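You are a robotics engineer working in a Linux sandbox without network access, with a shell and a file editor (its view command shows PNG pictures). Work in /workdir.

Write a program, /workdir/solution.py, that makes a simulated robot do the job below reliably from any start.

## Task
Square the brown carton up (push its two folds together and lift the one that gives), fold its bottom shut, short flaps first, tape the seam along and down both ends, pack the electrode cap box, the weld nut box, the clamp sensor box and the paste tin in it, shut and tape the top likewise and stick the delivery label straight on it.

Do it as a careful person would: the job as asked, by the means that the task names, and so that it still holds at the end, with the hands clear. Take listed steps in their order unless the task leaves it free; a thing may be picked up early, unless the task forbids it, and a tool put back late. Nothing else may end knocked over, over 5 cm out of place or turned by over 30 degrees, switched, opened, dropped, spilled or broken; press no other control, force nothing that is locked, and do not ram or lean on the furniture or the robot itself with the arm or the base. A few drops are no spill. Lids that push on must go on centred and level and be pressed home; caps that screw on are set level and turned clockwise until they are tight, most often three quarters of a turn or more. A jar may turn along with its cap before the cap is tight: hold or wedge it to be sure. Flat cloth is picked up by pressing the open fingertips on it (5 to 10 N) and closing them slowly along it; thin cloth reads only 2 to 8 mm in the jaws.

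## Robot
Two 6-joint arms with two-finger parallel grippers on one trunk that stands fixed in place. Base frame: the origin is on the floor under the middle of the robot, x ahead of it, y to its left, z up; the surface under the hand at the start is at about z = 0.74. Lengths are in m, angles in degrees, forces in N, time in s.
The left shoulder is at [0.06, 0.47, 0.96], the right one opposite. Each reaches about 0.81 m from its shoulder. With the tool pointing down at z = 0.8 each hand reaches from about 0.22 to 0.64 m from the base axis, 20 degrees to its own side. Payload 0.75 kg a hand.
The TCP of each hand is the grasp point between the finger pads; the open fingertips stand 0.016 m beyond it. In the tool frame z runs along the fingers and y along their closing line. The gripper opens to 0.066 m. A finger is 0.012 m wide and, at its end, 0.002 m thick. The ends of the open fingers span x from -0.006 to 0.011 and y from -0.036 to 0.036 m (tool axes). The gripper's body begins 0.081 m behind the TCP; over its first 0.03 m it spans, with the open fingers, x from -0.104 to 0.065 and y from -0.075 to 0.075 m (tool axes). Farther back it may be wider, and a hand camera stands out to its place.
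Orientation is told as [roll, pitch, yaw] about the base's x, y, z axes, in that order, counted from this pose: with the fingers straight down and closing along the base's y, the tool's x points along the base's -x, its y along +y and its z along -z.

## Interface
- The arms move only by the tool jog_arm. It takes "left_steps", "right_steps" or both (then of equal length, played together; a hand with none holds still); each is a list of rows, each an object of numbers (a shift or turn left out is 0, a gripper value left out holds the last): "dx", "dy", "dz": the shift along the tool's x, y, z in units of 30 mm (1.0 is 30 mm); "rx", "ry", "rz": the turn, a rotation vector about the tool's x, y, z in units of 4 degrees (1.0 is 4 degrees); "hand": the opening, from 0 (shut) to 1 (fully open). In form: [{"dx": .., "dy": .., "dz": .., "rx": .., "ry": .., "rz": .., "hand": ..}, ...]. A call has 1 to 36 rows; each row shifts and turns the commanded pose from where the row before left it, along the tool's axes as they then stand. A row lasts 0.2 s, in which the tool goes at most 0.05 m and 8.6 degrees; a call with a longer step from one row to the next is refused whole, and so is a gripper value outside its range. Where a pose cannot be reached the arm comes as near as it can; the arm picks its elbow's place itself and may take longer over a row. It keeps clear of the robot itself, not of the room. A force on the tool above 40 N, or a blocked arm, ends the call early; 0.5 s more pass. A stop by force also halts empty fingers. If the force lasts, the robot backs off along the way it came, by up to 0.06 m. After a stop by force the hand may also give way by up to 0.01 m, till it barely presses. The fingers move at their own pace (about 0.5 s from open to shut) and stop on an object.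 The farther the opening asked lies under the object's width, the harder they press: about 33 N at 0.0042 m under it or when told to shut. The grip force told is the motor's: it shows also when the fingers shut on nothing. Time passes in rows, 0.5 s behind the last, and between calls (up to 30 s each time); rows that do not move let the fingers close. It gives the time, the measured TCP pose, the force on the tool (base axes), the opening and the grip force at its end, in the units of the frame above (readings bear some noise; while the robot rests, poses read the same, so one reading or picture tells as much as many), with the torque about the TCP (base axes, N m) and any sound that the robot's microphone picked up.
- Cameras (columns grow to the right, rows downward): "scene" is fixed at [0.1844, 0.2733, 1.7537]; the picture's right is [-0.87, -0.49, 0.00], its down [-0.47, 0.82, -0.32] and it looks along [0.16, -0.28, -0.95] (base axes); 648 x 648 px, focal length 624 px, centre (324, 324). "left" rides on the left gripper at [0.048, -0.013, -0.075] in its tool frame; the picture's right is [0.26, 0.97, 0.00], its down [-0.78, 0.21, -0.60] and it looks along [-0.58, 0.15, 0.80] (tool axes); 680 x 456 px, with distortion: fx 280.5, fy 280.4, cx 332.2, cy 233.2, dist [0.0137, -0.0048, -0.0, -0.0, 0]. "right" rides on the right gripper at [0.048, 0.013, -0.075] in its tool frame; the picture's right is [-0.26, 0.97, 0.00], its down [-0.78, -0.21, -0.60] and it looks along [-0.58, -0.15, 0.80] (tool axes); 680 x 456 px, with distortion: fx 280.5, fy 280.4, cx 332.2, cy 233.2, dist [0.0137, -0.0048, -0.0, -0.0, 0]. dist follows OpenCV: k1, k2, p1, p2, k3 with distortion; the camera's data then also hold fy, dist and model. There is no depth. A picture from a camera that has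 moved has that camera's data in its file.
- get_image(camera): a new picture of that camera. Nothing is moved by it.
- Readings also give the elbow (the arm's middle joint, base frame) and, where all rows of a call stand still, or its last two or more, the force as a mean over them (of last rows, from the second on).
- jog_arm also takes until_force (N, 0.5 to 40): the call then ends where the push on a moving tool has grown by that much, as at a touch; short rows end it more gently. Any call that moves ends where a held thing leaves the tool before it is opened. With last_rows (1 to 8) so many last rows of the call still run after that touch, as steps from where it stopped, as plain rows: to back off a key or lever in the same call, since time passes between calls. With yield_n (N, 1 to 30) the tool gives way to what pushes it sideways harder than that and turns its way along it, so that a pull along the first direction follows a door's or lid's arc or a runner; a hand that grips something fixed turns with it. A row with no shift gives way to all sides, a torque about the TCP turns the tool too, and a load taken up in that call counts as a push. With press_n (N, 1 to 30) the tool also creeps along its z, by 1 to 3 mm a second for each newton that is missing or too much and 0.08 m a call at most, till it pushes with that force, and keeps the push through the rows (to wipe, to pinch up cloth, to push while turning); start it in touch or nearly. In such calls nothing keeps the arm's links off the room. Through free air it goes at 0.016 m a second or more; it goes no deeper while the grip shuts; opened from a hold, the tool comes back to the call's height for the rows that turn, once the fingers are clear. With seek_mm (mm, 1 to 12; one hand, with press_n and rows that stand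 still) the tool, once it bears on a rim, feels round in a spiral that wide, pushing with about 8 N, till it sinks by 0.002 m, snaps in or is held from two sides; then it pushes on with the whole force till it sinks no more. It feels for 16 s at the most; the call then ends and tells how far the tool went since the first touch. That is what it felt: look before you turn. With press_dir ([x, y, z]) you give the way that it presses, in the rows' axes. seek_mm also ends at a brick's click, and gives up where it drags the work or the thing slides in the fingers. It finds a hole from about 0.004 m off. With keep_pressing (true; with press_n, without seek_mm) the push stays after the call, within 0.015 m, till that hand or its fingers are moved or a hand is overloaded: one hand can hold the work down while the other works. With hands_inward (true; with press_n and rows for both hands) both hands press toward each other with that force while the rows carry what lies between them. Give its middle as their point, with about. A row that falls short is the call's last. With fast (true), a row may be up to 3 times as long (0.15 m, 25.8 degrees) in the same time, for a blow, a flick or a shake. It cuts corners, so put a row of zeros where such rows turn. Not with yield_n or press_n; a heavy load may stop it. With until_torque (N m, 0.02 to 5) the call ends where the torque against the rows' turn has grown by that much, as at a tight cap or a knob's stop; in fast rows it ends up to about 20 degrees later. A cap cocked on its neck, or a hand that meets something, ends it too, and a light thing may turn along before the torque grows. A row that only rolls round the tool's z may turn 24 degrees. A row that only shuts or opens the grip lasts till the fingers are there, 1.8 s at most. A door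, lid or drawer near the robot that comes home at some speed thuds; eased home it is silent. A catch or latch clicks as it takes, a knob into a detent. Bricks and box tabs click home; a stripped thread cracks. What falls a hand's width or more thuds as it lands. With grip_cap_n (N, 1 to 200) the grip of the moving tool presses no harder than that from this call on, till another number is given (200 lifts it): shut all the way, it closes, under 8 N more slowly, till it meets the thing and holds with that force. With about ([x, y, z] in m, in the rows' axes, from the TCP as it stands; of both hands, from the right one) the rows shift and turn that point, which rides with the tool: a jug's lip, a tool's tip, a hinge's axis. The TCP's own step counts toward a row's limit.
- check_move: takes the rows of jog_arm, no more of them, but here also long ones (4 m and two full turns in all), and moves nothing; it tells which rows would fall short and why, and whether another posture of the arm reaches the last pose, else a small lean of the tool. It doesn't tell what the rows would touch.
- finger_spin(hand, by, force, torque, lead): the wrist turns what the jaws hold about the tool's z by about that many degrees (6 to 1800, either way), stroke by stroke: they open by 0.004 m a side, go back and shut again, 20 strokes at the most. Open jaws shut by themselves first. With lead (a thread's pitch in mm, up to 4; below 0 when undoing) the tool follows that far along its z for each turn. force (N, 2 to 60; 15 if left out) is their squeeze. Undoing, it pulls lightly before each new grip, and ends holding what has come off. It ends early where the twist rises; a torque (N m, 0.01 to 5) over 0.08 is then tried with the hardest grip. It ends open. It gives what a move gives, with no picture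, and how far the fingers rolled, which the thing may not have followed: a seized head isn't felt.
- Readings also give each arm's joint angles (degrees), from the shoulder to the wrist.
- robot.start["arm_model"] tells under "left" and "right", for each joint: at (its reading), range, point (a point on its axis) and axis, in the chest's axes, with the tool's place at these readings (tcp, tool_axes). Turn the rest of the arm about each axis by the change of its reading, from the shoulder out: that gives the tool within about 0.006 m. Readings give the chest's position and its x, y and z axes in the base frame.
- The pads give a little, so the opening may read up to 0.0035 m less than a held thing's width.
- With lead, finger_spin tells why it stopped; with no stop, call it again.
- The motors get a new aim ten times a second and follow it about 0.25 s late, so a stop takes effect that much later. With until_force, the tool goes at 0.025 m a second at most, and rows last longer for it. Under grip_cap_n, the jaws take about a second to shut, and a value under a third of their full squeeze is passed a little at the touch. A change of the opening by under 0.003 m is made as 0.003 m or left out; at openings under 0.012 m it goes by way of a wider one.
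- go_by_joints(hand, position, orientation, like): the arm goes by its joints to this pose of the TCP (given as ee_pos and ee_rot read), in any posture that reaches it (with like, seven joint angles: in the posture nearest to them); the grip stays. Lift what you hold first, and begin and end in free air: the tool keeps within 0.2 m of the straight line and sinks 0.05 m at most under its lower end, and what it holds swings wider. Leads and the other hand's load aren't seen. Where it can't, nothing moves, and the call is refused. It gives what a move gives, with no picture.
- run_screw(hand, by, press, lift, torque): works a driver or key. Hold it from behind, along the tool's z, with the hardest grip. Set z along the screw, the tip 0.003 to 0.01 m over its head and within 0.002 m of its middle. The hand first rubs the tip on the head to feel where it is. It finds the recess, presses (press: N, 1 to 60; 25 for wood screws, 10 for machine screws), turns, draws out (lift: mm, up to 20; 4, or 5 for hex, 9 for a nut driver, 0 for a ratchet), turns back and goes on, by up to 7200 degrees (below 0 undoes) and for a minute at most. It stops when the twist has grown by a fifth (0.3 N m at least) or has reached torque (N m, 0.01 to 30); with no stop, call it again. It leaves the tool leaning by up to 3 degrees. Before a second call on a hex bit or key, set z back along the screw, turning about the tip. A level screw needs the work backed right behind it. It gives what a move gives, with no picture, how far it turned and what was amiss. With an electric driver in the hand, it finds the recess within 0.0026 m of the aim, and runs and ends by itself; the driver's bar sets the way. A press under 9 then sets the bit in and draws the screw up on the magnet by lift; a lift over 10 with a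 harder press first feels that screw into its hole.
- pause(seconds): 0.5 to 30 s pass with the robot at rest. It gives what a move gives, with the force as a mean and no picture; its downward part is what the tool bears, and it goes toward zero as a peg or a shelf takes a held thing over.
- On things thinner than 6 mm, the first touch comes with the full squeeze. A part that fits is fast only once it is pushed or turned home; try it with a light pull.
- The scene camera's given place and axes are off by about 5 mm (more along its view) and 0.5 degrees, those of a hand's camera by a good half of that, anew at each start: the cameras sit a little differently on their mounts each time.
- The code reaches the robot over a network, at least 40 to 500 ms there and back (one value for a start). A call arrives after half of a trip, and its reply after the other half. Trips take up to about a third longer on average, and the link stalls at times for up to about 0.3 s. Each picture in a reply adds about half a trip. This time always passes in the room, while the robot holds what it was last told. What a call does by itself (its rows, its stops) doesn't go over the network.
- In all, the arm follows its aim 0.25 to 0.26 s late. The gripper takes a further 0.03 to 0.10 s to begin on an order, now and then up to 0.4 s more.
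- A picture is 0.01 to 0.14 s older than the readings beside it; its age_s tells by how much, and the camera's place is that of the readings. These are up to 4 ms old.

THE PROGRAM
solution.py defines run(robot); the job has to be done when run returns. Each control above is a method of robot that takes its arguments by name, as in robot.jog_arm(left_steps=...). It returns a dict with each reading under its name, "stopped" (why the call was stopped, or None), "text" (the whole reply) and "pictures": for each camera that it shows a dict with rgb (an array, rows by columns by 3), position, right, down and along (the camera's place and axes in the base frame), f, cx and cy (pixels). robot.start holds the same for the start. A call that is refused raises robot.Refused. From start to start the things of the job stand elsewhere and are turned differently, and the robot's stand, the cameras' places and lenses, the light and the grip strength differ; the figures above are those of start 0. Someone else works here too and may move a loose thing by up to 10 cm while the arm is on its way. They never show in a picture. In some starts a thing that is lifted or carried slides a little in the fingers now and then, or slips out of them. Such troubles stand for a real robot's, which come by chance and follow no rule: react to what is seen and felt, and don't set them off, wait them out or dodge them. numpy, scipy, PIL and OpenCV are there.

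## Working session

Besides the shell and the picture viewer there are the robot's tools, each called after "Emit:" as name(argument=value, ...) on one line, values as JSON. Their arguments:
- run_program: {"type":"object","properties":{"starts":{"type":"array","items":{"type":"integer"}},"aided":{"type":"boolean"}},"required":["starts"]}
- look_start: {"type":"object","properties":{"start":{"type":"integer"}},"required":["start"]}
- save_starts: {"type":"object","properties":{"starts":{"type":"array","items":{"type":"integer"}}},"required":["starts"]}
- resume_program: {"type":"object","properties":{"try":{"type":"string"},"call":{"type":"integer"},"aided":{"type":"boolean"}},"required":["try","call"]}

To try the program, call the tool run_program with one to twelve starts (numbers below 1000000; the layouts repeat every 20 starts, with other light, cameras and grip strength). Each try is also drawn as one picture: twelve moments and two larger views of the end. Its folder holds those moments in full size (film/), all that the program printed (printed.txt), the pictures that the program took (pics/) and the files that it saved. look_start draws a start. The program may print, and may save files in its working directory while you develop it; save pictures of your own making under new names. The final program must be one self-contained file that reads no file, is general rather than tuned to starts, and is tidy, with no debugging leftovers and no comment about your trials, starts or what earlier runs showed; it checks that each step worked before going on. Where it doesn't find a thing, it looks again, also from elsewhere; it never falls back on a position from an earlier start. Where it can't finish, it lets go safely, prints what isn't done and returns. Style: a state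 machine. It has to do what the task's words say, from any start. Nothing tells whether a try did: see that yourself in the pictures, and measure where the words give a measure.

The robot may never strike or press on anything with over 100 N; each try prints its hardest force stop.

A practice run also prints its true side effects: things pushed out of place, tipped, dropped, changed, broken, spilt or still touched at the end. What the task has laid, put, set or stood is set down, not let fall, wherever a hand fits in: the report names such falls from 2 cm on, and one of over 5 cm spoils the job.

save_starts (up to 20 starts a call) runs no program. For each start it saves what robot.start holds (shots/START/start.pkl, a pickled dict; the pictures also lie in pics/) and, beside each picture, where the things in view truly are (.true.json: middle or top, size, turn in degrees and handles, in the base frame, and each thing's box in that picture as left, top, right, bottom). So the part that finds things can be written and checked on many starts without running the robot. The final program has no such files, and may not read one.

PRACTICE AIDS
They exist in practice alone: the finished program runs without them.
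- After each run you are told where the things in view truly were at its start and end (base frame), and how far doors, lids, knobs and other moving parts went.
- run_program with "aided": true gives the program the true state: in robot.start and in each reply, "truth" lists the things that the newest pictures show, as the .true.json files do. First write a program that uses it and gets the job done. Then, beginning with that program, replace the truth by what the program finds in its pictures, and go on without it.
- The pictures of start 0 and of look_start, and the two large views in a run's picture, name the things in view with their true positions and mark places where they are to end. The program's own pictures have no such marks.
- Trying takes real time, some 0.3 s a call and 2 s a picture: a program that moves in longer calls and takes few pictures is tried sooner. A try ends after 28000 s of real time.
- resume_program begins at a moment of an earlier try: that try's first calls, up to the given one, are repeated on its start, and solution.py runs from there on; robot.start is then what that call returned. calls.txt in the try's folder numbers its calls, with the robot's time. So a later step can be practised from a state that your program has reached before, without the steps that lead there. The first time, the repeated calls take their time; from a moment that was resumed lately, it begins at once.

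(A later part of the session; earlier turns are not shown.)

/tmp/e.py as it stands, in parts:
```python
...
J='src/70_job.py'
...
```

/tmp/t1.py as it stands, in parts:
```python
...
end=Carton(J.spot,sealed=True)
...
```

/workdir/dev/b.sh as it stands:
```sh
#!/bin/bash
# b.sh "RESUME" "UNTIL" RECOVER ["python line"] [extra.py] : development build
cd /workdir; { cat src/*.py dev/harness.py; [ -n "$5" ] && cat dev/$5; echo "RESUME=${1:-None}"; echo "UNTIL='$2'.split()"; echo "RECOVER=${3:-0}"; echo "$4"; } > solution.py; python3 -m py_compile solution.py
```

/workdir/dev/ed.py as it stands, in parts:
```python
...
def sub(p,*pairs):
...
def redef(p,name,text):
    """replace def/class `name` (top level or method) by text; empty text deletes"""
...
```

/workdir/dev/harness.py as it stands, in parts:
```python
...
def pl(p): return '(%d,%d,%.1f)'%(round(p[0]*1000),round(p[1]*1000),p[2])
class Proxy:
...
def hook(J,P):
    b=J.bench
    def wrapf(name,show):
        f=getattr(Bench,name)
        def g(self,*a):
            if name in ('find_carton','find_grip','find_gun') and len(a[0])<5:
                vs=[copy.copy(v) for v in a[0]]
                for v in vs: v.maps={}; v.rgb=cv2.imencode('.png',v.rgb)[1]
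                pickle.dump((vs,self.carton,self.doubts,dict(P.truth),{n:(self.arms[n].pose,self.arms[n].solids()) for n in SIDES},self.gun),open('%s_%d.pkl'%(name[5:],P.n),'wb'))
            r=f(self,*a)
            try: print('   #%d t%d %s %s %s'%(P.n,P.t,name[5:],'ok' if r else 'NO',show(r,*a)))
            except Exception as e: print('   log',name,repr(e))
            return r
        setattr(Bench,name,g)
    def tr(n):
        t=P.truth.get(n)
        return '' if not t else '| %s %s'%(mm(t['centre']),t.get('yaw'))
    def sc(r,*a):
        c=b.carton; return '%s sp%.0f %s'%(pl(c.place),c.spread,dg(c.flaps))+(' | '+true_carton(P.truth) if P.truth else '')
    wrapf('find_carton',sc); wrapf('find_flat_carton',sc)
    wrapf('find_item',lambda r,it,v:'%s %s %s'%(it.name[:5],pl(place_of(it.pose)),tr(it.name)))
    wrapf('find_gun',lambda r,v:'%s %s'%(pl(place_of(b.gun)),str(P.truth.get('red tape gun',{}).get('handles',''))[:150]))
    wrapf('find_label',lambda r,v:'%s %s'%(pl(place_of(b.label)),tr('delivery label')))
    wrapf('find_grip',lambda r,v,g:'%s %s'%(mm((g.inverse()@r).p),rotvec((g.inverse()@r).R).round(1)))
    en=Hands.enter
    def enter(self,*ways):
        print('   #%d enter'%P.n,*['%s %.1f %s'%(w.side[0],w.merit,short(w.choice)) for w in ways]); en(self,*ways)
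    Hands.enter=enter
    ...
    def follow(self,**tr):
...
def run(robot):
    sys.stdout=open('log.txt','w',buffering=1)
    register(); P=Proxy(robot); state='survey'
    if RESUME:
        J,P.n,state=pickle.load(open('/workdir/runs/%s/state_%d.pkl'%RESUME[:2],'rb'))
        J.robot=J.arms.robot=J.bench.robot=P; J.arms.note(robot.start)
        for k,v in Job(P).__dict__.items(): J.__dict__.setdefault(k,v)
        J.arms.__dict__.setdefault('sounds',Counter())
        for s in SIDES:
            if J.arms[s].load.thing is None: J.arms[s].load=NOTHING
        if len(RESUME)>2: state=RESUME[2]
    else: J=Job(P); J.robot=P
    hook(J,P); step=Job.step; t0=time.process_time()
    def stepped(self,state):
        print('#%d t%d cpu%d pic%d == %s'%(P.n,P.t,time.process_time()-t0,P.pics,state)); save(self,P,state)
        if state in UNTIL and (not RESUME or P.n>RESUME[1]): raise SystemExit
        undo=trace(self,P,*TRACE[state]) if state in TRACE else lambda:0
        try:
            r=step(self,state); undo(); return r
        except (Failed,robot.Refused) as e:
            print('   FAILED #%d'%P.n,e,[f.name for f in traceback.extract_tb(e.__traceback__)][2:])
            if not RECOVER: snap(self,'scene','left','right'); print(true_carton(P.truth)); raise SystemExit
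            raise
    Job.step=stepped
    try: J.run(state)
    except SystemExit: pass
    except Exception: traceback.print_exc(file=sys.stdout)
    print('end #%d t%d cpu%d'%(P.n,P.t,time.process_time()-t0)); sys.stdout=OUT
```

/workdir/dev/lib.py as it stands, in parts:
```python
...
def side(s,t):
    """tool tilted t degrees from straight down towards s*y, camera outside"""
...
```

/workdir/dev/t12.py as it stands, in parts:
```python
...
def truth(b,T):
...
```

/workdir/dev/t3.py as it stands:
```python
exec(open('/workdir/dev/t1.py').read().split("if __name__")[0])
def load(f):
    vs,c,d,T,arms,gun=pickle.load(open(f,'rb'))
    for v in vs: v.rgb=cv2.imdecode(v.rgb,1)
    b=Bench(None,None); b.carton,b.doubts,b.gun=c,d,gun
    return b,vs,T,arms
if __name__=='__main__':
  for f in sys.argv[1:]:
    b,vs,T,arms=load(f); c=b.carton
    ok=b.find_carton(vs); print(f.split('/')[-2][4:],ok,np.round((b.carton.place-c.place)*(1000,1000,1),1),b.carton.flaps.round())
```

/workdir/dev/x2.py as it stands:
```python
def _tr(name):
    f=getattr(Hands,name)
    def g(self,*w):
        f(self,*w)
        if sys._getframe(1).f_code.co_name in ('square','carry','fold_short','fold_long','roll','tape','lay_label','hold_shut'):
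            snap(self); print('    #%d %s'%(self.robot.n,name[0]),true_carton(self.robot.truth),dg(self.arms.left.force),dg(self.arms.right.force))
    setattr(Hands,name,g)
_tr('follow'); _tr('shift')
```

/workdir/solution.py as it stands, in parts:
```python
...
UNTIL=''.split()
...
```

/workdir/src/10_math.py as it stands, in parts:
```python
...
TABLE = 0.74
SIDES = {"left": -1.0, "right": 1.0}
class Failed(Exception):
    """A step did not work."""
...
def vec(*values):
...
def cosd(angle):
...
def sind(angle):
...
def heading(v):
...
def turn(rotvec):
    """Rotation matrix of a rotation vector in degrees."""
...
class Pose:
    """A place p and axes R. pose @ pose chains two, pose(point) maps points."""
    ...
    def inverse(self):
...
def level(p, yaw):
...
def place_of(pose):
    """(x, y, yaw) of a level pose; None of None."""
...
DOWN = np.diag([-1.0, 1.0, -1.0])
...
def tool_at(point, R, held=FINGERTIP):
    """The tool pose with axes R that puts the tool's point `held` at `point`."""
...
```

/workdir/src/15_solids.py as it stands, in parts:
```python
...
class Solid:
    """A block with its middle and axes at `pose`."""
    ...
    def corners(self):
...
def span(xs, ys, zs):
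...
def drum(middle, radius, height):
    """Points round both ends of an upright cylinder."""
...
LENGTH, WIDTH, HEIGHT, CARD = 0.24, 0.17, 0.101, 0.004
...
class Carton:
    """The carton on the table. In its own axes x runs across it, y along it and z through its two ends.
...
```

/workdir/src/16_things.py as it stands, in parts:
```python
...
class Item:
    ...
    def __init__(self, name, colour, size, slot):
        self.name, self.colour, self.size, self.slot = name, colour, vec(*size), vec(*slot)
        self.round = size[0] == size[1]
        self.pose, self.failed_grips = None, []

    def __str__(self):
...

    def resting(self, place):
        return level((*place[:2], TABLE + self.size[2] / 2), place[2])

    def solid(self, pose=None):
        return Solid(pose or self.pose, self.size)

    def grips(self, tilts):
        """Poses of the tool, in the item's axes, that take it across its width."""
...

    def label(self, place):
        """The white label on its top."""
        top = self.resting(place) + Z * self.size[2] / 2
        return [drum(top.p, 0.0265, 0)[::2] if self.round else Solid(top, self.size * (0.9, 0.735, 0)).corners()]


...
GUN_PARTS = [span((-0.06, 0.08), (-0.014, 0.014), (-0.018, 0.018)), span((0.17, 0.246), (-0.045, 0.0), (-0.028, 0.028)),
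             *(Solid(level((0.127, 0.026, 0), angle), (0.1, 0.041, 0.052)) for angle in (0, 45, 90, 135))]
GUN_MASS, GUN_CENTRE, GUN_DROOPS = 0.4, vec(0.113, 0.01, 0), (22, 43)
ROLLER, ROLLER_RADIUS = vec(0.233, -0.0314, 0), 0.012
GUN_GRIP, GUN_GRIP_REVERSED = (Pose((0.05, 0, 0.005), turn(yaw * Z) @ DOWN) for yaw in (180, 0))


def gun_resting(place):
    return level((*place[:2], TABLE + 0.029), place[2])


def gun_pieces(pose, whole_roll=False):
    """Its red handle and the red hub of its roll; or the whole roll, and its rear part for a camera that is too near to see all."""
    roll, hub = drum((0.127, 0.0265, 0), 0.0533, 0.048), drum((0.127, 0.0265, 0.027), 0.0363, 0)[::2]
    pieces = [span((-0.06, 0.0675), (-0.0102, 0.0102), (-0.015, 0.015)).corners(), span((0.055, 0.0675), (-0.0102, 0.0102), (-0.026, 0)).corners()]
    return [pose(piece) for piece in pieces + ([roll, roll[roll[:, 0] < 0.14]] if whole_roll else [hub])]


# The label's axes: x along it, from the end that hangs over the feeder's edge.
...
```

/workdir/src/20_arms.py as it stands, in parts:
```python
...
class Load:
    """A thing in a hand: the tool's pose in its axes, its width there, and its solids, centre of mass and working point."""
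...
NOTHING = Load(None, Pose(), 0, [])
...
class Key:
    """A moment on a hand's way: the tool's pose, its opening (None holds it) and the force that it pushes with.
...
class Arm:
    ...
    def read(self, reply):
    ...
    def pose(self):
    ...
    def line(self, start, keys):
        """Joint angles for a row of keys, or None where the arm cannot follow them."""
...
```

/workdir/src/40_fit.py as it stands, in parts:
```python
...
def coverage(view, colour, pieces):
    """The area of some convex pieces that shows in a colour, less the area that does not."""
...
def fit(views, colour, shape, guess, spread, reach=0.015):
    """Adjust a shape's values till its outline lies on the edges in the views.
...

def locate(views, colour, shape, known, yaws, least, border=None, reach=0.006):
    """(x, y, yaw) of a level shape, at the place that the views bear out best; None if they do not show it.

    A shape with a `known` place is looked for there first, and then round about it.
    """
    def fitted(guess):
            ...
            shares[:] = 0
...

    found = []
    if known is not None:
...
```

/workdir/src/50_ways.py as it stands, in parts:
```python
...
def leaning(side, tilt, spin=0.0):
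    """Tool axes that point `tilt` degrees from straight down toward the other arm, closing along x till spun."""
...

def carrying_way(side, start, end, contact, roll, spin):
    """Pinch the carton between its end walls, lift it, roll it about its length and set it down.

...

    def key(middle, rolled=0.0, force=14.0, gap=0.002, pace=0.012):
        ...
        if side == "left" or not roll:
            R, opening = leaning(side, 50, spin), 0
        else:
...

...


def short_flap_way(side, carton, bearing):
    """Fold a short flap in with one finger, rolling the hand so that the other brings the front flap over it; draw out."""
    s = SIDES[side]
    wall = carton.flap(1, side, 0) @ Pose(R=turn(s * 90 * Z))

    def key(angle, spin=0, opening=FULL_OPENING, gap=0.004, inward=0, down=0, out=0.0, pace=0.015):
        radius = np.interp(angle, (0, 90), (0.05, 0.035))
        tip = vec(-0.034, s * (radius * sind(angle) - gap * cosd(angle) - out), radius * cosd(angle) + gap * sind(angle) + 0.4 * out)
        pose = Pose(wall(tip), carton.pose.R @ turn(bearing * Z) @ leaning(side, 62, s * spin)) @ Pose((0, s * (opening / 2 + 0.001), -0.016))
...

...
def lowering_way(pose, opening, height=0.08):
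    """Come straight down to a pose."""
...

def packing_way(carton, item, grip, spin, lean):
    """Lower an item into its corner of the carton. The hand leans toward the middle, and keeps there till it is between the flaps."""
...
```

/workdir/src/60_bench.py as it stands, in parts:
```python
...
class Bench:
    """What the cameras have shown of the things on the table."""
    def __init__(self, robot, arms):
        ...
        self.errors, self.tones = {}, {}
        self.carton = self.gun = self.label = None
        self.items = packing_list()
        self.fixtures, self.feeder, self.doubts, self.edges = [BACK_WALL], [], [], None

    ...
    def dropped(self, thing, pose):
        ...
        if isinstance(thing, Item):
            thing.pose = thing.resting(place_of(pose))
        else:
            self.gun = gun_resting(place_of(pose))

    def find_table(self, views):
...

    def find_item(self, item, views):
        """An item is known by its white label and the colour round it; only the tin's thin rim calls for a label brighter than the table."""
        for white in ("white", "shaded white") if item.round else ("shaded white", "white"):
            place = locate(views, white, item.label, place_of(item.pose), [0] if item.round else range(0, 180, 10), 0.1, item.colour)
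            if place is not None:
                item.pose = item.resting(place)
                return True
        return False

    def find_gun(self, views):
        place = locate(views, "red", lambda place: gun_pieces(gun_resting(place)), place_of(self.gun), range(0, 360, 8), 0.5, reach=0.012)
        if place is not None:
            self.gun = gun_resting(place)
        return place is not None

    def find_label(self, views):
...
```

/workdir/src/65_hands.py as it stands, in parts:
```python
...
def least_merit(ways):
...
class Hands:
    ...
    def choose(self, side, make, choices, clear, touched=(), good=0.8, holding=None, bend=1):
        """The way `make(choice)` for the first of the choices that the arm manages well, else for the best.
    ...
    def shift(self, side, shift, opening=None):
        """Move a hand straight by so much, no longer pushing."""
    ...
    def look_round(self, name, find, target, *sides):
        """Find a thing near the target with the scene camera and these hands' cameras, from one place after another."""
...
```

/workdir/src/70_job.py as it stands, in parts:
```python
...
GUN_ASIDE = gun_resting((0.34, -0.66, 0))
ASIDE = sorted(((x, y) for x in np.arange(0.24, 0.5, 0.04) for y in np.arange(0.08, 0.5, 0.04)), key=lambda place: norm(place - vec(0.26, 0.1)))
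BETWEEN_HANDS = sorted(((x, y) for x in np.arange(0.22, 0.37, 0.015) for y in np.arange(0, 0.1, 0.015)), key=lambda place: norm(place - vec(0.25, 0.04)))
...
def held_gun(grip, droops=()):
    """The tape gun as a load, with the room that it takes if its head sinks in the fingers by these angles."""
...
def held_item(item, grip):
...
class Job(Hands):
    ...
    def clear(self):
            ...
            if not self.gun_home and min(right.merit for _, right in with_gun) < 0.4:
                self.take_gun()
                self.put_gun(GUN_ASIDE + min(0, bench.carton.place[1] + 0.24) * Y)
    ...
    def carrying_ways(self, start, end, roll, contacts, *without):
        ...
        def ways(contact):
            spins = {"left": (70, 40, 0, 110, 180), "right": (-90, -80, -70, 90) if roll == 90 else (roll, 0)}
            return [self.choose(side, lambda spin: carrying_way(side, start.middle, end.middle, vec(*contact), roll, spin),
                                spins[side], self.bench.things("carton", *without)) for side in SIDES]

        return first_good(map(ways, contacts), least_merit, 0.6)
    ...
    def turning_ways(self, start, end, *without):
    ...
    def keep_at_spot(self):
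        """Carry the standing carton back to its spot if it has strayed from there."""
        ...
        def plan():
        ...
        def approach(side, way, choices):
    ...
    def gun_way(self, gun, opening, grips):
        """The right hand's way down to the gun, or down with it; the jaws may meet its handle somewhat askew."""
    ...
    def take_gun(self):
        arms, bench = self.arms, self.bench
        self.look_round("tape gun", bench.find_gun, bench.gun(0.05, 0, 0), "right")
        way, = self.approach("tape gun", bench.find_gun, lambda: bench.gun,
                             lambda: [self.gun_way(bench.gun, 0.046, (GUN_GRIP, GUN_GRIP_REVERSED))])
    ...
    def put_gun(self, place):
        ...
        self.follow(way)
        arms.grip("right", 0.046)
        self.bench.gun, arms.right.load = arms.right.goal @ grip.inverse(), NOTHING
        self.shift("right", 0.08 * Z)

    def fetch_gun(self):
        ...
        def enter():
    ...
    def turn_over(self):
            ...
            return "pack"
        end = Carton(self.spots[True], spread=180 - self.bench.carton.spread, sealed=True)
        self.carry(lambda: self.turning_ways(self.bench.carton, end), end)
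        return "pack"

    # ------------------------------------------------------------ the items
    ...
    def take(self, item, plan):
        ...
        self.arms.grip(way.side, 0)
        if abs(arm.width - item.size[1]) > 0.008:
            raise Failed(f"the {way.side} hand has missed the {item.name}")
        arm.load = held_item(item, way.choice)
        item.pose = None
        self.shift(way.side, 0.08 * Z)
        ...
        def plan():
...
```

View /workdir/v/a.png

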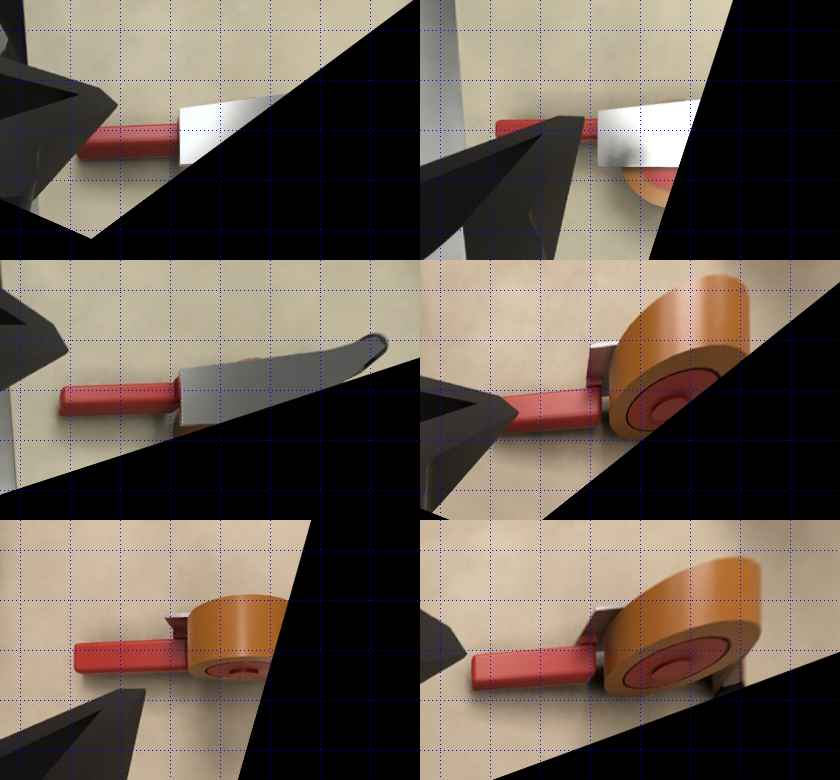

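```bash
cd /workdir; cp -r src src_119; cat > dev/e1.py <<'E'
exec(open('/workdir/dev/ed.py').read())
sub('src/16_things.py',
'''    def resting(self, place):
        return level((*place[:2], TABLE + self.size[2] / 2), place[2])
''','''    def resting(self, place):
        return level((*place[:2], TABLE + self.size[2] / 2), place[2])

    def sizes(self):
        """Its length, width and height as it may lie; a box that has been upset may have rolled onto a long side."""
        return [self.size] + [self.size[[0, 2, 1]]] * (self.upset and not self.round)
''',
'''        self.pose, self.failed_grips = None, []
''','''        self.pose, self.upset, self.failed_grips = None, False, []
''',
'''    def label(self, place):
        """The white label on its top."""
        top = self.resting(place) + Z * self.size[2] / 2
        return [drum(top.p, 0.0265, 0)[::2] if self.round else Solid(top, self.size * (0.9, 0.735, 0)).corners()]
''','''    def label(self, size, place):
        """The white label on its top."""
        top = level((*place[:2], TABLE + size[2]), place[2])
        return [drum(top.p, 0.0265, 0)[::2] if self.round else Solid(top, size * (0.9, 0.735, 0)).corners()]
''',
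'''def gun_resting(place):
    return level((*place[:2], TABLE + 0.029), place[2])
''','''GUN_TAIL, GUN_NOSE = vec(-0.02, 0, 0), vec(0.246, 0, -0.028)
GUN_RESTS = {"on its side": Pose(0.029 * Z), "upside down": Pose(0.022 * Z, turn(180 * X)), "on edge": Pose(0.017 * Z, turn(-6.5 * Y) @ turn(90 * X))}


def gun_resting(place, rest="on its side"):
    return level((*place[:2], TABLE), place[2]) @ GUN_RESTS[rest]
''',
'''for yaw in (180, 0))


GUN_TAIL''','''for yaw in (180, 0))
GUN_TAIL''')
redef('src/16_things.py','gun_pieces','''def gun_pieces(pose, whole_roll=False):
    """Its red handle and what shows of the red hub of its roll; or the whole roll, and its rear part for a camera too near to see all."""
    roll, hub = drum((0.127, 0.0265, 0), 0.0533, 0.048), drum((0.127, 0.0265, 0), 0.0363, 0.054)
    hub = hub[1::2] if pose.R[2, 2] > 0 else hub[::2][hub[::2, 1] > 0.035]
    pieces = [span((-0.06, 0.0675), (-0.0102, 0.0102), (-0.015, 0.015)).corners(), span((0.055, 0.0675), (-0.0102, 0.0102), (-0.026, 0)).corners()]
    return [pose(piece) for piece in pieces + ([roll, roll[roll[:, 0] < 0.14]] if whole_roll else [hub])]
''')
sub('src/40_fit.py','''def locate(views,''','''def agreement(views, colour, pieces):
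    """How well the edges in the views bear out the outline of some convex pieces."""
    return np.sum(fit(views, colour, lambda _: pieces, [0], [1], 0.003)[1] ** 4)


def locate(views,''')
sub('src/60_bench.py','''        self.carton = self.gun = self.label = None
''','''        self.carton = self.gun = self.label = None
        self.gun_rest, self.gun_upset = "on its side", False
''',
'''            thing.pose = thing.resting(place_of(pose))
        else:
            self.gun = gun_resting(place_of(pose))
''','''            thing.pose, thing.upset = thing.resting(place_of(pose)), True
        else:
            self.gun, self.gun_upset = gun_resting(place_of(pose)), True
''')
redef('src/60_bench.py','find_item','''    def find_item(self, item, views):
        """An item is known by its white label and the colour round it; only the tin's thin rim calls for a label brighter than the table."""
        for white in ("white", "shaded white") if item.round else ("shaded white", "white"):
            found = []
            for size in item.sizes():
                shape = partial(item.label, size)
                place = locate(views, white, shape, place_of(item.pose), [0] if item.round else range(0, 180, 10), 0.1, item.colour)
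                if place is not None:
                    found.append((agreement(views, white, shape(place)), size, place))
            if found:
                _, item.size, place = max(found, key=lambda option: option[0])
                item.pose = item.resting(place)
                return True
        return False
''')
redef('src/60_bench.py','find_gun','''    def find_gun(self, views, near=None):
        """The tape gun near a place, else near where it was. Once upset, it may rest in any way that shows its roll."""
        def shape(rest, place):
            return gun_pieces(gun_resting(place, rest), rest == "on edge")

        found, near = [], place_of(self.gun) if near is None else near
        for rest in GUN_RESTS if self.gun_upset else ["on its side"]:
            colour = "gun" if rest == "on edge" else "red"
            place = locate(views, colour, partial(shape, rest), near, range(0, 360, 8), 0.5, reach=0.012)
            if place is not None and (not self.gun_upset or max(coverage(view, colour, shape(rest, place)[2:]) for view in views) > 0.0003):
                found.append((agreement(views, colour, shape(rest, place)), rest, place))
        if found:
            _, self.gun_rest, place = max(found, key=lambda option: option[0])
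            self.gun = gun_resting(place, self.gun_rest)
        return bool(found)
''')
E
python dev/e1.py; head -16 src/10_math.py; grep -n -A4 "^def tool_at" src/*.py
```

```text
import copy
import re
from collections import Counter
from contextlib import suppress
from itertools import groupby, islice

import cv2
import numpy as np
from scipy import sparse
from scipy.sparse.csgraph import connected_components
from scipy.sparse.linalg import spsolve

X, Y, Z = np.eye(3)
TABLE = 0.74
SIDES = {"left": -1.0, "right": 1.0}

src/10_math.py:123:def tool_at(point, R, held=FINGERTIP):
src/10_math.py-124-    """The tool pose with axes R that puts the tool's point `held` at `point`."""
src/10_math.py-125-    return Pose(np.asarray(point, float) - R @ held, R)
src/10_math.py-126-
src/10_math.py-127-
```

```bash
cd /workdir; cat > dev/e2.py <<'E'
exec(open('/workdir/dev/ed.py').read())
sub('src/10_math.py','from itertools import','from functools import partial\nfrom itertools import')
sub('src/50_ways.py','def carrying_way(side, start, end, contact, roll, spin):','def carrying_way(side, start, end, contact, roll, spin, bearing):',
'R, opening = leaning(side, 50, spin), 0','R, opening = turn(bearing * Z) @ leaning(side, 50, spin), 0',
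'''    """Fold a short flap in with one finger, rolling the hand so that the other brings the front flap over it; draw out."""
    s = SIDES[side]
''','''    """Fold a short flap in with one finger, rolling the hand so that the other brings the front flap over it; draw out.

    On a carton that is out of square, one hand keeps nearer the front at first, so that the two push in line.
    """
    s = SIDES[side]
    lead = 0 if carton.sealed else np.clip(s * LENGTH * cosd(carton.spread) - 0.007, 0, 0.02)
''',
'''        tip = vec(-0.034, s *''','''        across = -0.034 - np.interp(angle, (60, 90), (lead, 0))
        tip = vec(across, s *''',
'''def packing_way(''','''def toppling_way(gun, spin):
    """Push a gun that stands on its edge over onto its side, by the top of its roll."""
    stops = ((0.055, 0.07), (0.055, 0), (-0.02, 0), (-0.02, 0.07))
    return [[Key(tool_at(gun(0.127, 0.06, z) + rise * Z, turn(spin * Z) @ DOWN), 0, pace=0.008) for z, rise in stops]]


def raising_way(gun, spin):
    """Come down to the tail of a gun that lies upside down; lift that till the gun hangs from it."""
    grip = level(gun(GUN_TAIL) + 0.003 * Z, heading(gun.R[:, 0]) + spin) @ Pose(R=DOWN)
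    return lowering_way(grip, 0.046) + [[Key(grip + 0.285 * Z, None, pace=0.01)]]


def reclining_way(gun, spin):
    """Tip the hanging gun past the vertical, touch its nose down, and lower its tail round that till it lies at `gun`."""
    def key(tilt, rise, pitch):
        tail = GUN_NOSE + turn(tilt * Y) @ (GUN_TAIL - GUN_NOSE) + rise * Z
        return Key(gun @ Pose(tail, turn(-pitch * Y) @ turn((spin + 180) * Z) @ DOWN), None, pace=0.01)

    return [[key(90, 0.04, 0), key(84, 0.025, 25)] + [key(tilt, 0.005 * sind(tilt), 0.3 * tilt) for tilt in np.linspace(80, 0, 9)]]


def packing_way(''')
sub('src/70_job.py','''ASIDE = sorted(((x, y) for x in np.arange(0.24''','''GUN_SEARCH = [vec(0.38, -0.74, 0), vec(0.35, -0.45, 0), vec(0.55, -0.6, 0), vec(0.4, -0.1, 0)]
ASIDE = sorted(((x, y) for x in np.arange(0.24''',
'''            spins = {"left": (70, 40, 0, 110, 180), "right": (-90, -80, -70, 90) if roll == 90 else (roll, 0)}
            return [self.choose(side, lambda spin: carrying_way(side, start.middle, end.middle, vec(*contact), roll, spin),
                                spins[side], self.bench.things("carton", *without)) for side in SIDES]
''','''            spins = {"left": (70, 40, 0, 110, 180), "right": (-90, -80, -70, 90) if roll == 90 else {roll, 0}}
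            return [self.choose(side, lambda hold: carrying_way(side, start.middle, end.middle, vec(*contact), roll, *hold),
                                [(spin, bearing) for bearing in ([0] if roll else (0, -25, 25)) for spin in spins[side]],
                                self.bench.things("carton", *without)) for side in SIDES]
'''.replace('{roll, 0}','(roll, 0)'),
'''        end = Carton(self.spots[True], spread=180 - self.bench.carton.spread, sealed=True)
''','''        end = Carton(self.spots[True], spread=180 - self.bench.carton.spread, sealed=True)
        if least_merit(self.turning_ways(self.bench.carton, end)) < 0.1:
            self.keep_at_spot()
''',
'''        if abs(arm.width - item.size[1]) > 0.008:
            raise Failed(f"the {way.side} hand has missed the {item.name}")
        arm.load = held_item(item, way.choice)
''','''        item.size = min(item.sizes(), key=lambda size: abs(size[1] - arm.width - 0.0015))
        if abs(arm.width - item.size[1]) > 0.008:
            item.upset = True
            raise Failed(f"the {way.side} hand has missed the {item.name}")
        arm.load = held_item(item, item.resting(place_of(item.pose)).inverse() @ item.pose @ way.choice)
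''',
'''            self.look_round("tape gun", bench.find_gun, bench.gun(0.05, 0, 0), "right")
            distance''','''            self.look_for_gun()
            distance''')
redef('src/70_job.py','take_gun','''    def look_for_gun(self):
        """Find the tape gun where it was left; else wherever on its part of the table it may have tumbled."""
        bench = self.bench
        for near in (place_of(bench.gun), *GUN_SEARCH):
            with suppress(Failed):
                return self.look_round("tape gun", lambda views: bench.find_gun(views, near), gun_resting(near)(0.05, 0, 0), "right")
            bench.gun_upset = True
        raise Failed("the tape gun is not to be seen")

    def approach_gun(self, plan):
        return self.approach("tape gun", self.bench.find_gun, lambda: self.bench.gun, lambda: [plan(self.bench.gun)])[0]

    def close_on_gun(self, force=200):
        self.arms.grip("right", 0, force)
        if not 0.014 < self.arms.right.width < 0.028:
            self.bench.gun_upset = True
            raise Failed("the right hand has missed the tape gun")

    def topple_gun(self):
        self.follow(self.approach_gun(lambda gun: self.choose("right", partial(toppling_way, gun), range(0, 360, 45), self.bench.things("gun"))))

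    def flip_gun(self):
        """Turn the gun end over end: it pivots in a light grip on its tail."""
        arms, bench = self.arms, self.bench
        things = bench.things("gun")
        raising = self.approach_gun(lambda gun: self.choose("right", partial(raising_way, gun), (180, 0), things, good=0.35))
        places = [GUN_ASIDE + -nearer * X for nearer in (0.04, 0.08, 0)]
        reclining = self.choose("right", lambda place: reclining_way(place, raising.choice), places, things, good=0.35)
        hanging = Pose(GUN_TAIL, turn(-90 * Y) @ turn((raising.choice + 180) * Z) @ DOWN)
        self.follow(raising)
        self.close_on_gun(12)
        bench.gun, arms.right.load = None, Load("tape gun", hanging, 0.02, GUN_PARTS, GUN_MASS, GUN_CENTRE)
        self.follow(raising)
        self.enter(reclining)
        self.follow(reclining)
        self.let_go_of_gun(reclining.choice)

    def take_gun(self):
        bench = self.bench
        self.look_for_gun()
        if bench.gun_rest != "on its side":
            self.topple_gun() if bench.gun_rest == "on edge" else self.flip_gun()
            self.look_for_gun()
        way = self.approach_gun(lambda gun: self.gun_way(gun, 0.046, (GUN_GRIP, GUN_GRIP_REVERSED)))
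        self.follow(way)
        self.close_on_gun()
        self.gun_home, self.arms.right.load = self.gun_home or bench.gun, held_gun(way.choice[0], GUN_DROOPS)
        bench.gun, bench.gun_upset = None, False
        self.shift("right", 0.14 * Z)

    def let_go_of_gun(self, place):
        self.arms.grip("right", 0.046)
        self.bench.gun, self.arms.right.load = place, NOTHING
        self.shift("right", 0.08 * Z)
''')
sub('src/70_job.py','''        arms.grip("right", 0.046)
        self.bench.gun, arms.right.load = arms.right.goal @ grip.inverse(), NOTHING
        self.shift("right", 0.08 * Z)
''','''        self.let_go_of_gun(arms.right.goal @ grip.inverse())
''',
'''            self.topple_gun() if bench.gun_rest == "on edge" else self.flip_gun()
''','''            {"on edge": self.topple_gun, "upside down": self.flip_gun}[bench.gun_rest]()
''')
sub('dev/harness.py',"        J.arms.__dict__.setdefault('sounds',Counter())\n","        J.arms.__dict__.setdefault('sounds',Counter())\n        for k,v in Bench(None,None).__dict__.items(): J.bench.__dict__.setdefault(k,v)\n        for it in J.bench.items: it.__dict__.setdefault('upset',False)\n",
"wrapf('find_gun',lambda r,v:'%s %s'%(pl(place_of(b.gun)),str(P.truth.get('red tape gun',{}).get('handles',''))[:150]))",
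"wrapf('find_gun',lambda r,*v:'%s %s %s'%(pl(place_of(b.gun)),b.gun_rest,[P.truth.get('red tape gun',{}).get(k) for k in ('handles','yaw','tilt')]))",
"lambda r,it,v:'%s %s %s'%(it.name[:5],pl(place_of(it.pose)),tr(it.name))","lambda r,it,v:'%s %s h%d %s'%(it.name[:5],pl(place_of(it.pose)),it.size[2]*1000,tr(it.name))")
E
python dev/e2.py; cat dev/off.py | head; cat > dev/t41.py <<'E'
exec(open('/workdir/dev/t3.py').read().rsplit("if __name__",1)[0])
import time
for f in sys.argv[1:]:
    b,vs,T,arms=load(f); t=T['red tape gun']; b.gun_upset=True
    h=np.array(t['handles'][0]); near=vec(h[0]+0.06,h[1]+0.08,50); t0=time.time()
    ok=b.find_gun(vs,near); p=place_of(b.gun)
    print(f[5:],'tilt',t.get('tilt'),'->',ok and (b.gun_rest,np.round((p-(*h[:2],t['yaw']))*(1000,1000,1))),'%.1fs'%(time.time()-t0))
E
python dev/t41.py runs/112_start2/gun_{477,480,483,178,181}.pkl runs/119_start32/gun_{188,191,194,165,169}.pkl runs/102_start9/gun_{514,517,520,215,218}.pkl runs/119_start25/gun_*.pkl
```

```text
import glob,sys,time,os,pickle,json
for f in sorted(glob.glob('/workdir/src/*.py')): exec(open(f).read())
np.set_printoptions(precision=4,suppress=True,linewidth=200)
V=vec
def mkarms():
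    A={s:Arm(s) for s in SIDES}
    for a in A.values(): a.width=0.066; a.q=V(-55,-42,122,0,80,0)
    return A
def showq(side,keys,idx=None):
    for b in (0,1):
112_start2/gun_477.pkl tilt 176 -> False 1.8s
112_start2/gun_480.pkl tilt 176 -> False 1.3s
112_start2/gun_483.pkl tilt 176 -> False 1.9s
112_start2/gun_178.pkl tilt 0 -> ('on its side', array([9., 1., 1.])) 2.4s
112_start2/gun_181.pkl tilt 0 -> ('on its side', array([8., 3., 0.])) 1.4s
119_start32/gun_188.pkl tilt 176 -> False 1.2s
119_start32/gun_191.pkl tilt 176 -> False 1.2s
119_start32/gun_194.pkl tilt 176 -> False 1.8s
119_start32/gun_165.pkl tilt 0 -> ('on its side', array([ 2.,  2., -0.])) 2.4s
119_start32/gun_169.pkl tilt 0 -> ('on its side', array([1., 0., 1.])) 1.4s
102_start9/gun_514.pkl tilt 90 -> False 1.7s
102_start9/gun_517.pkl tilt 90 -> ('on edge', array([1., 3., 0.])) 1.4s
102_start9/gun_520.pkl tilt 90 -> ('on edge', array([2., 4., 0.])) 1.6s
102_start9/gun_215.pkl tilt 0 -> ('on its side', array([-2.,  4., -1.])) 1.7s
102_start9/gun_218.pkl tilt 0 -> ('on its side', array([-1.,  1.,  1.])) 1.1s
119_start25/gun_190.pkl tilt 0 -> ('on its side', array([-5., -0., -2.])) 1.7s
119_start25/gun_193.pkl tilt 0 -> ('on its side', array([-5., -3., -0.])) 1.1s
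119_start25/gun_224.pkl tilt 109 -> ('on its side', array([  97., -142.,   70.])) 1.9s
119_start25/gun_227.pkl tilt 0 -> ('on its side', array([-5., -0., -0.])) 1.4s
119_start25/gun_37.pkl tilt 0 -> ('on its side', array([-4.,  2., -1.])) 2.2s
119_start25/gun_40.pkl tilt 0 -> ('on its side', array([-4., -2., -0.])) 1.5s
119_start25/gun_494.pkl tilt 0 -> ('on its side', array([-3.,  2., -1.])) 2.1s
119_start25/gun_498.pkl tilt 0 -> ('on its side', array([-4., -2., -0.])) 1.4s
119_start25/gun_594.pkl tilt 0 -> ('on its side', array([-3.,  2., -1.])) 2.0s
```

```bash
cd /workdir; grep "== " runs/119_start24/log.txt | head -9; grep "== " runs/119_start27/log.txt | sed -n '12,18p'; cat > dev/multi.py <<'E'
_run=run
def run(robot):
    global RESUME,UNTIL
    def when(c):
        for l in open('/workdir/runs/%s/calls.txt'%c[0]):
            p=l.split()
            if p and p[0]==str(c[1]): return float(p[1])
    c=min(CASES,key=lambda c:abs(when(c)-robot.start['time']))
    RESUME=c[:2]+c[3:]; UNTIL=c[2].split()
    _run(robot)
E
cat dev/x2.py dev/multi.py > dev/x3.py; sed -n '182,184p' runs/119_start32/calls.txt
```

```text
#0 t0 cpu0 pic0 == survey
#34 t86 cpu11 pic15 == clear
#63 t156 cpu15 pic21 == clear
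#79 t190 cpu16 pic23 == clear
#79 t190 cpu16 pic23 == square
#105 t249 cpu18 pic34 == square
#131 t309 cpu19 pic46 == stand
#146 t345 cpu20 pic53 == fold_short
#166 t381 cpu21 pic63 == recover
#222 t453 cpu99 pic87 == tape
#245 t510 cpu100 pic98 == return_gun
#253 t543 cpu100 pic98 == check_tape
#263 t553 cpu101 pic104 == turn_over
#263 t553 cpu101 pic104 == recover
#263 t553 cpu101 pic104 == turn_over
#263 t553 cpu101 pic104 == recover
182 410.5 s jog_arm
183 412.1 s jog_arm
184 414.9 s jog_arm
```

```bash
cd /workdir; sed -i 's/        if len(RESUME)>2: state=RESUME\[2\]/        J.failures.clear()\n        if len(RESUME)>2: state=RESUME[2]/' dev/harness.py; dev/b.sh None "" 1 "CASES=[('119_start32',183,'return_gun'),('119_start24',146,'fetch_gun'),('119_start27',263,'pack','turn_over'),('119_start34',366,'fold_short')]" x3.py
```

```text
(no output)
```

Emit:
resume_program(try="119_start32", call=183, aided=true)

```text
start 32: the program ran to its end; ended at 690 s after 158 calls; force stops 7, the hardest at 53 N; side effects: spares back bottom is still touched; spares gun is still touched; picture: runs/120_start32/film.png
truly, at the start (base frame, m): brown carton middle [0.402, -0.218, 0.742], turned -92.0 degrees; electrode cap box middle [0.409, -0.033, 0.754], turned -128.0 degrees; brown carton inside top [0.357, -0.217, 0.828], turned -92.0 degrees; weld nut box middle [0.495, 0.184, 0.759], turned -4.0 degrees; clamp sensor box middle [0.275, 0.072, 0.757], turned -5.0 degrees; paste tin middle [0.325, 0.145, 0.758], turned -176.0 degrees; delivery label middle [0.519, 0.019, 0.815], turned -100.0 degrees; brown carton left wall middle [0.403, -0.183, 0.749], turned to 2.0 degrees (shut 90.0, open 0.0); brown carton front bottom flap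 middle [0.308, -0.216, 0.742], turned to 0.0 degrees (shut 90.0, open 0.0); brown carton left bottom flap middle [0.313, -0.181, 0.749], turned to 0.0 degrees (shut 90.0, open 0.0); brown carton back wall middle [0.397, -0.388, 0.752], turned to 178.0 degrees (shut 90.0, open 0.0); brown carton back bottom flap middle [0.303, -0.386, 0.752], turned to 0.0 degrees (shut 90.0, open 0.0); brown carton front top flap middle [0.496, -0.221, 0.742], turned to 0.0 degrees (shut 90.0, open 0.0); brown carton left top flap middle [0.493, -0.186, 0.749], turned to 0.0 degrees (shut 90.0, open 0.0); brown carton back top flap middle [0.491, -0.391, 0.752], turned to 0.0 degrees (shut 90.0, open 0.0); label feeder middle [0.545, 0.014, 0.777], turned -100.0 degrees
truly, at the end (base frame, m): brown carton middle [0.281, -0.225, 0.876], turned -76.0 degrees; electrode cap box middle [0.282, 0.246, 0.754], turned 0.0 degrees; weld nut box middle [0.495, 0.184, 0.759], turned -4.0 degrees; clamp sensor box middle [0.275, 0.072, 0.757], turned -5.0 degrees; paste tin middle [0.384, 0.122, 0.758], turned -179.0 degrees; delivery label middle [0.519, 0.019, 0.815], turned -100.0 degrees; brown carton left bottom flap middle [0.345, -0.129, 0.924], turned to 88.4 degrees (shut 90.0, open 0.0); brown carton left wall middle [0.336, -0.087, 0.876], turned to 88.7 degrees (shut 90.0, open 0.0); brown carton front bottom flap middle [0.314, -0.217, 0.953], turned to 52.7 degrees (shut 90.0, open 0.0); red tape gun middle [0.394, -0.736, 0.828], turned -90.0 degrees; brown carton back bottom flap middle [0.415, -0.195, 0.95], turned to 57.4 degrees (shut 90.0, open 0.0); brown carton back wall middle [0.45, -0.186, 0.876], turned to 91.3 degrees (shut 90.0, open 0.0); brown carton left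 top flap middle [0.336, -0.087, 0.787], turned to -0.0 degrees (shut 90.0, open 0.0); brown carton right bottom flap middle [0.385, -0.282, 0.924], turned to 88.6 degrees (shut 90.0, open 0.0); brown carton front top flap middle [0.28, -0.225, 0.783], turned to -0.5 degrees (shut 90.0, open 0.0); brown carton back top flap middle [0.449, -0.186, 0.783], turned to 1.1 degrees (shut 90.0, open 0.0)
truly, parts that move: brown carton left wall turns from 90 (shut) to 0 (open) degrees: 2 at the start, 2 to 133.9 on the way, 88.7 at the end; brown carton front bottom flap turns from 90 (shut) to 0 (open) degrees: 0 at the start, 0 to 90.3 on the way, 52.7 at the end; brown carton left bottom flap turns from 90 (shut) to 0 (open) degrees: 0 at the start, 0 to 95.6 on the way, 88.4 at the end; brown carton back wall turns from 90 (shut) to 0 (open) degrees: 178 at the start, 46.1 to 178 on the way, 91.3 at the end; brown carton back bottom flap turns from 90 (shut) to 0 (open) degrees: 0 at the start, -1.4 to 90.3 on the way, 57.4 at the end; brown carton front top flap turns from 90 (shut) to 0 (open) degrees: 0 at the start, -2.2 to 4.5 on the way, -0.5 at the end; brown carton left top flap turns from 90 (shut) to 0 (open) degrees: 0 at the start, 0 to 0 on the way, -0 at the end; brown carton back top flap turns from 90 (shut) to 0 (open) degrees: 0 at the start, -3.9 to 2.5 on the way, 1.1 at the end
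```

Emit:
resume_program(try="119_start24", call=146, aided=true)

```text
start 24: the program ran to its end; ended at 464 s after 74 calls; force stops 0; side effects: none; picture: runs/121_start24/film.png
truly, at the start (base frame, m): brown carton middle [0.385, -0.115, 0.742], turned -90.0 degrees; electrode cap box middle [0.474, 0.271, 0.754], turned -18.0 degrees; brown carton inside top [0.34, -0.115, 0.828], turned -90.0 degrees; weld nut box middle [0.335, 0.27, 0.759], turned -117.0 degrees; clamp sensor box middle [0.438, 0.105, 0.757], turned -178.0 degrees; paste tin middle [0.569, -0.02, 0.758], turned -154.0 degrees; delivery label middle [0.55, 0.125, 0.815], turned -90.0 degrees; brown carton left wall middle [0.385, -0.08, 0.749], turned to 2.0 degrees (shut 90.0, open 0.0); brown carton back wall middle [0.385, -0.285, 0.752], turned to 178.0 degrees (shut 90.0, open 0.0); brown carton front bottom flap middle [0.291, -0.115, 0.742], turned to 0.0 degrees (shut 90.0, open 0.0); brown carton left bottom flap middle [0.295, -0.08, 0.749], turned to 0.0 degrees (shut 90.0, open 0.0); brown carton front top flap middle [0.479, -0.115, 0.742], turned to 0.0 degrees (shut 90.0, open 0.0); brown carton left top flap middle [0.475, -0.08, 0.749], turned to 0.0 degrees (shut 90.0, open 0.0); brown carton back bottom flap middle [0.291, -0.285, 0.752], turned to 0.0 degrees (shut 90.0, open 0.0); brown carton back top flap middle [0.479, -0.285, 0.752], turned to 0.0 degrees (shut 90.0, open 0.0); label feeder middle [0.576, 0.125, 0.777], turned -90.0 degrees
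truly, at the end (base frame, m): brown carton middle [0.356, -0.252, 0.876], turned -30.0 degrees; electrode cap box middle [0.474, 0.271, 0.754], turned -18.0 degrees; brown carton inside top [0.4, -0.177, 0.921], turned -30.0 degrees; weld nut box middle [0.335, 0.27, 0.759], turned -117.0 degrees; clamp sensor box middle [0.272, 0.201, 0.757], turned 150.0 degrees; paste tin middle [0.245, 0.056, 0.758], turned -64.0 degrees; delivery label middle [0.55, 0.125, 0.815], turned -90.0 degrees; red tape gun middle [0.426, -0.516, 0.769], turned 10.0 degrees; brown carton front bottom flap middle [0.356, -0.252, 0.97], turned to -0.2 degrees (shut 90.0, open 0.0)
truly, parts that move: brown carton left wall turns from 90 (shut) to 0 (open) degrees: 2 at the start, 2 to 133.6 on the way, 67.1 at the end; brown carton back wall turns from 90 (shut) to 0 (open) degrees: 178 at the start, 46.4 to 178 on the way, 112.9 at the end; brown carton front bottom flap turns from 90 (shut) to 0 (open) degrees: 0 at the start, -0.2 to 0.1 on the way, -0.2 at the end; brown carton left bottom flap turns from 90 (shut) to 0 (open) degrees: 0 at the start, 0 to 1.4 on the way, 1.4 at the end; brown carton front top flap turns from 90 (shut) to 0 (open) degrees: 0 at the start, -0.7 to 0.2 on the way, -0.7 at the end; brown carton left top flap turns from 90 (shut) to 0 (open) degrees: 0 at the start, 0 to 0 on the way, 0 at the end; brown carton back bottom flap turns from 90 (shut) to 0 (open) degrees: 0 at the start, -0.8 to 0 on the way, -0.8 at the end; brown carton back top flap turns from 90 (shut) to 0 (open) degrees: 0 at the start, 0 to 1.5 on the way, 1.5 at the end
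```

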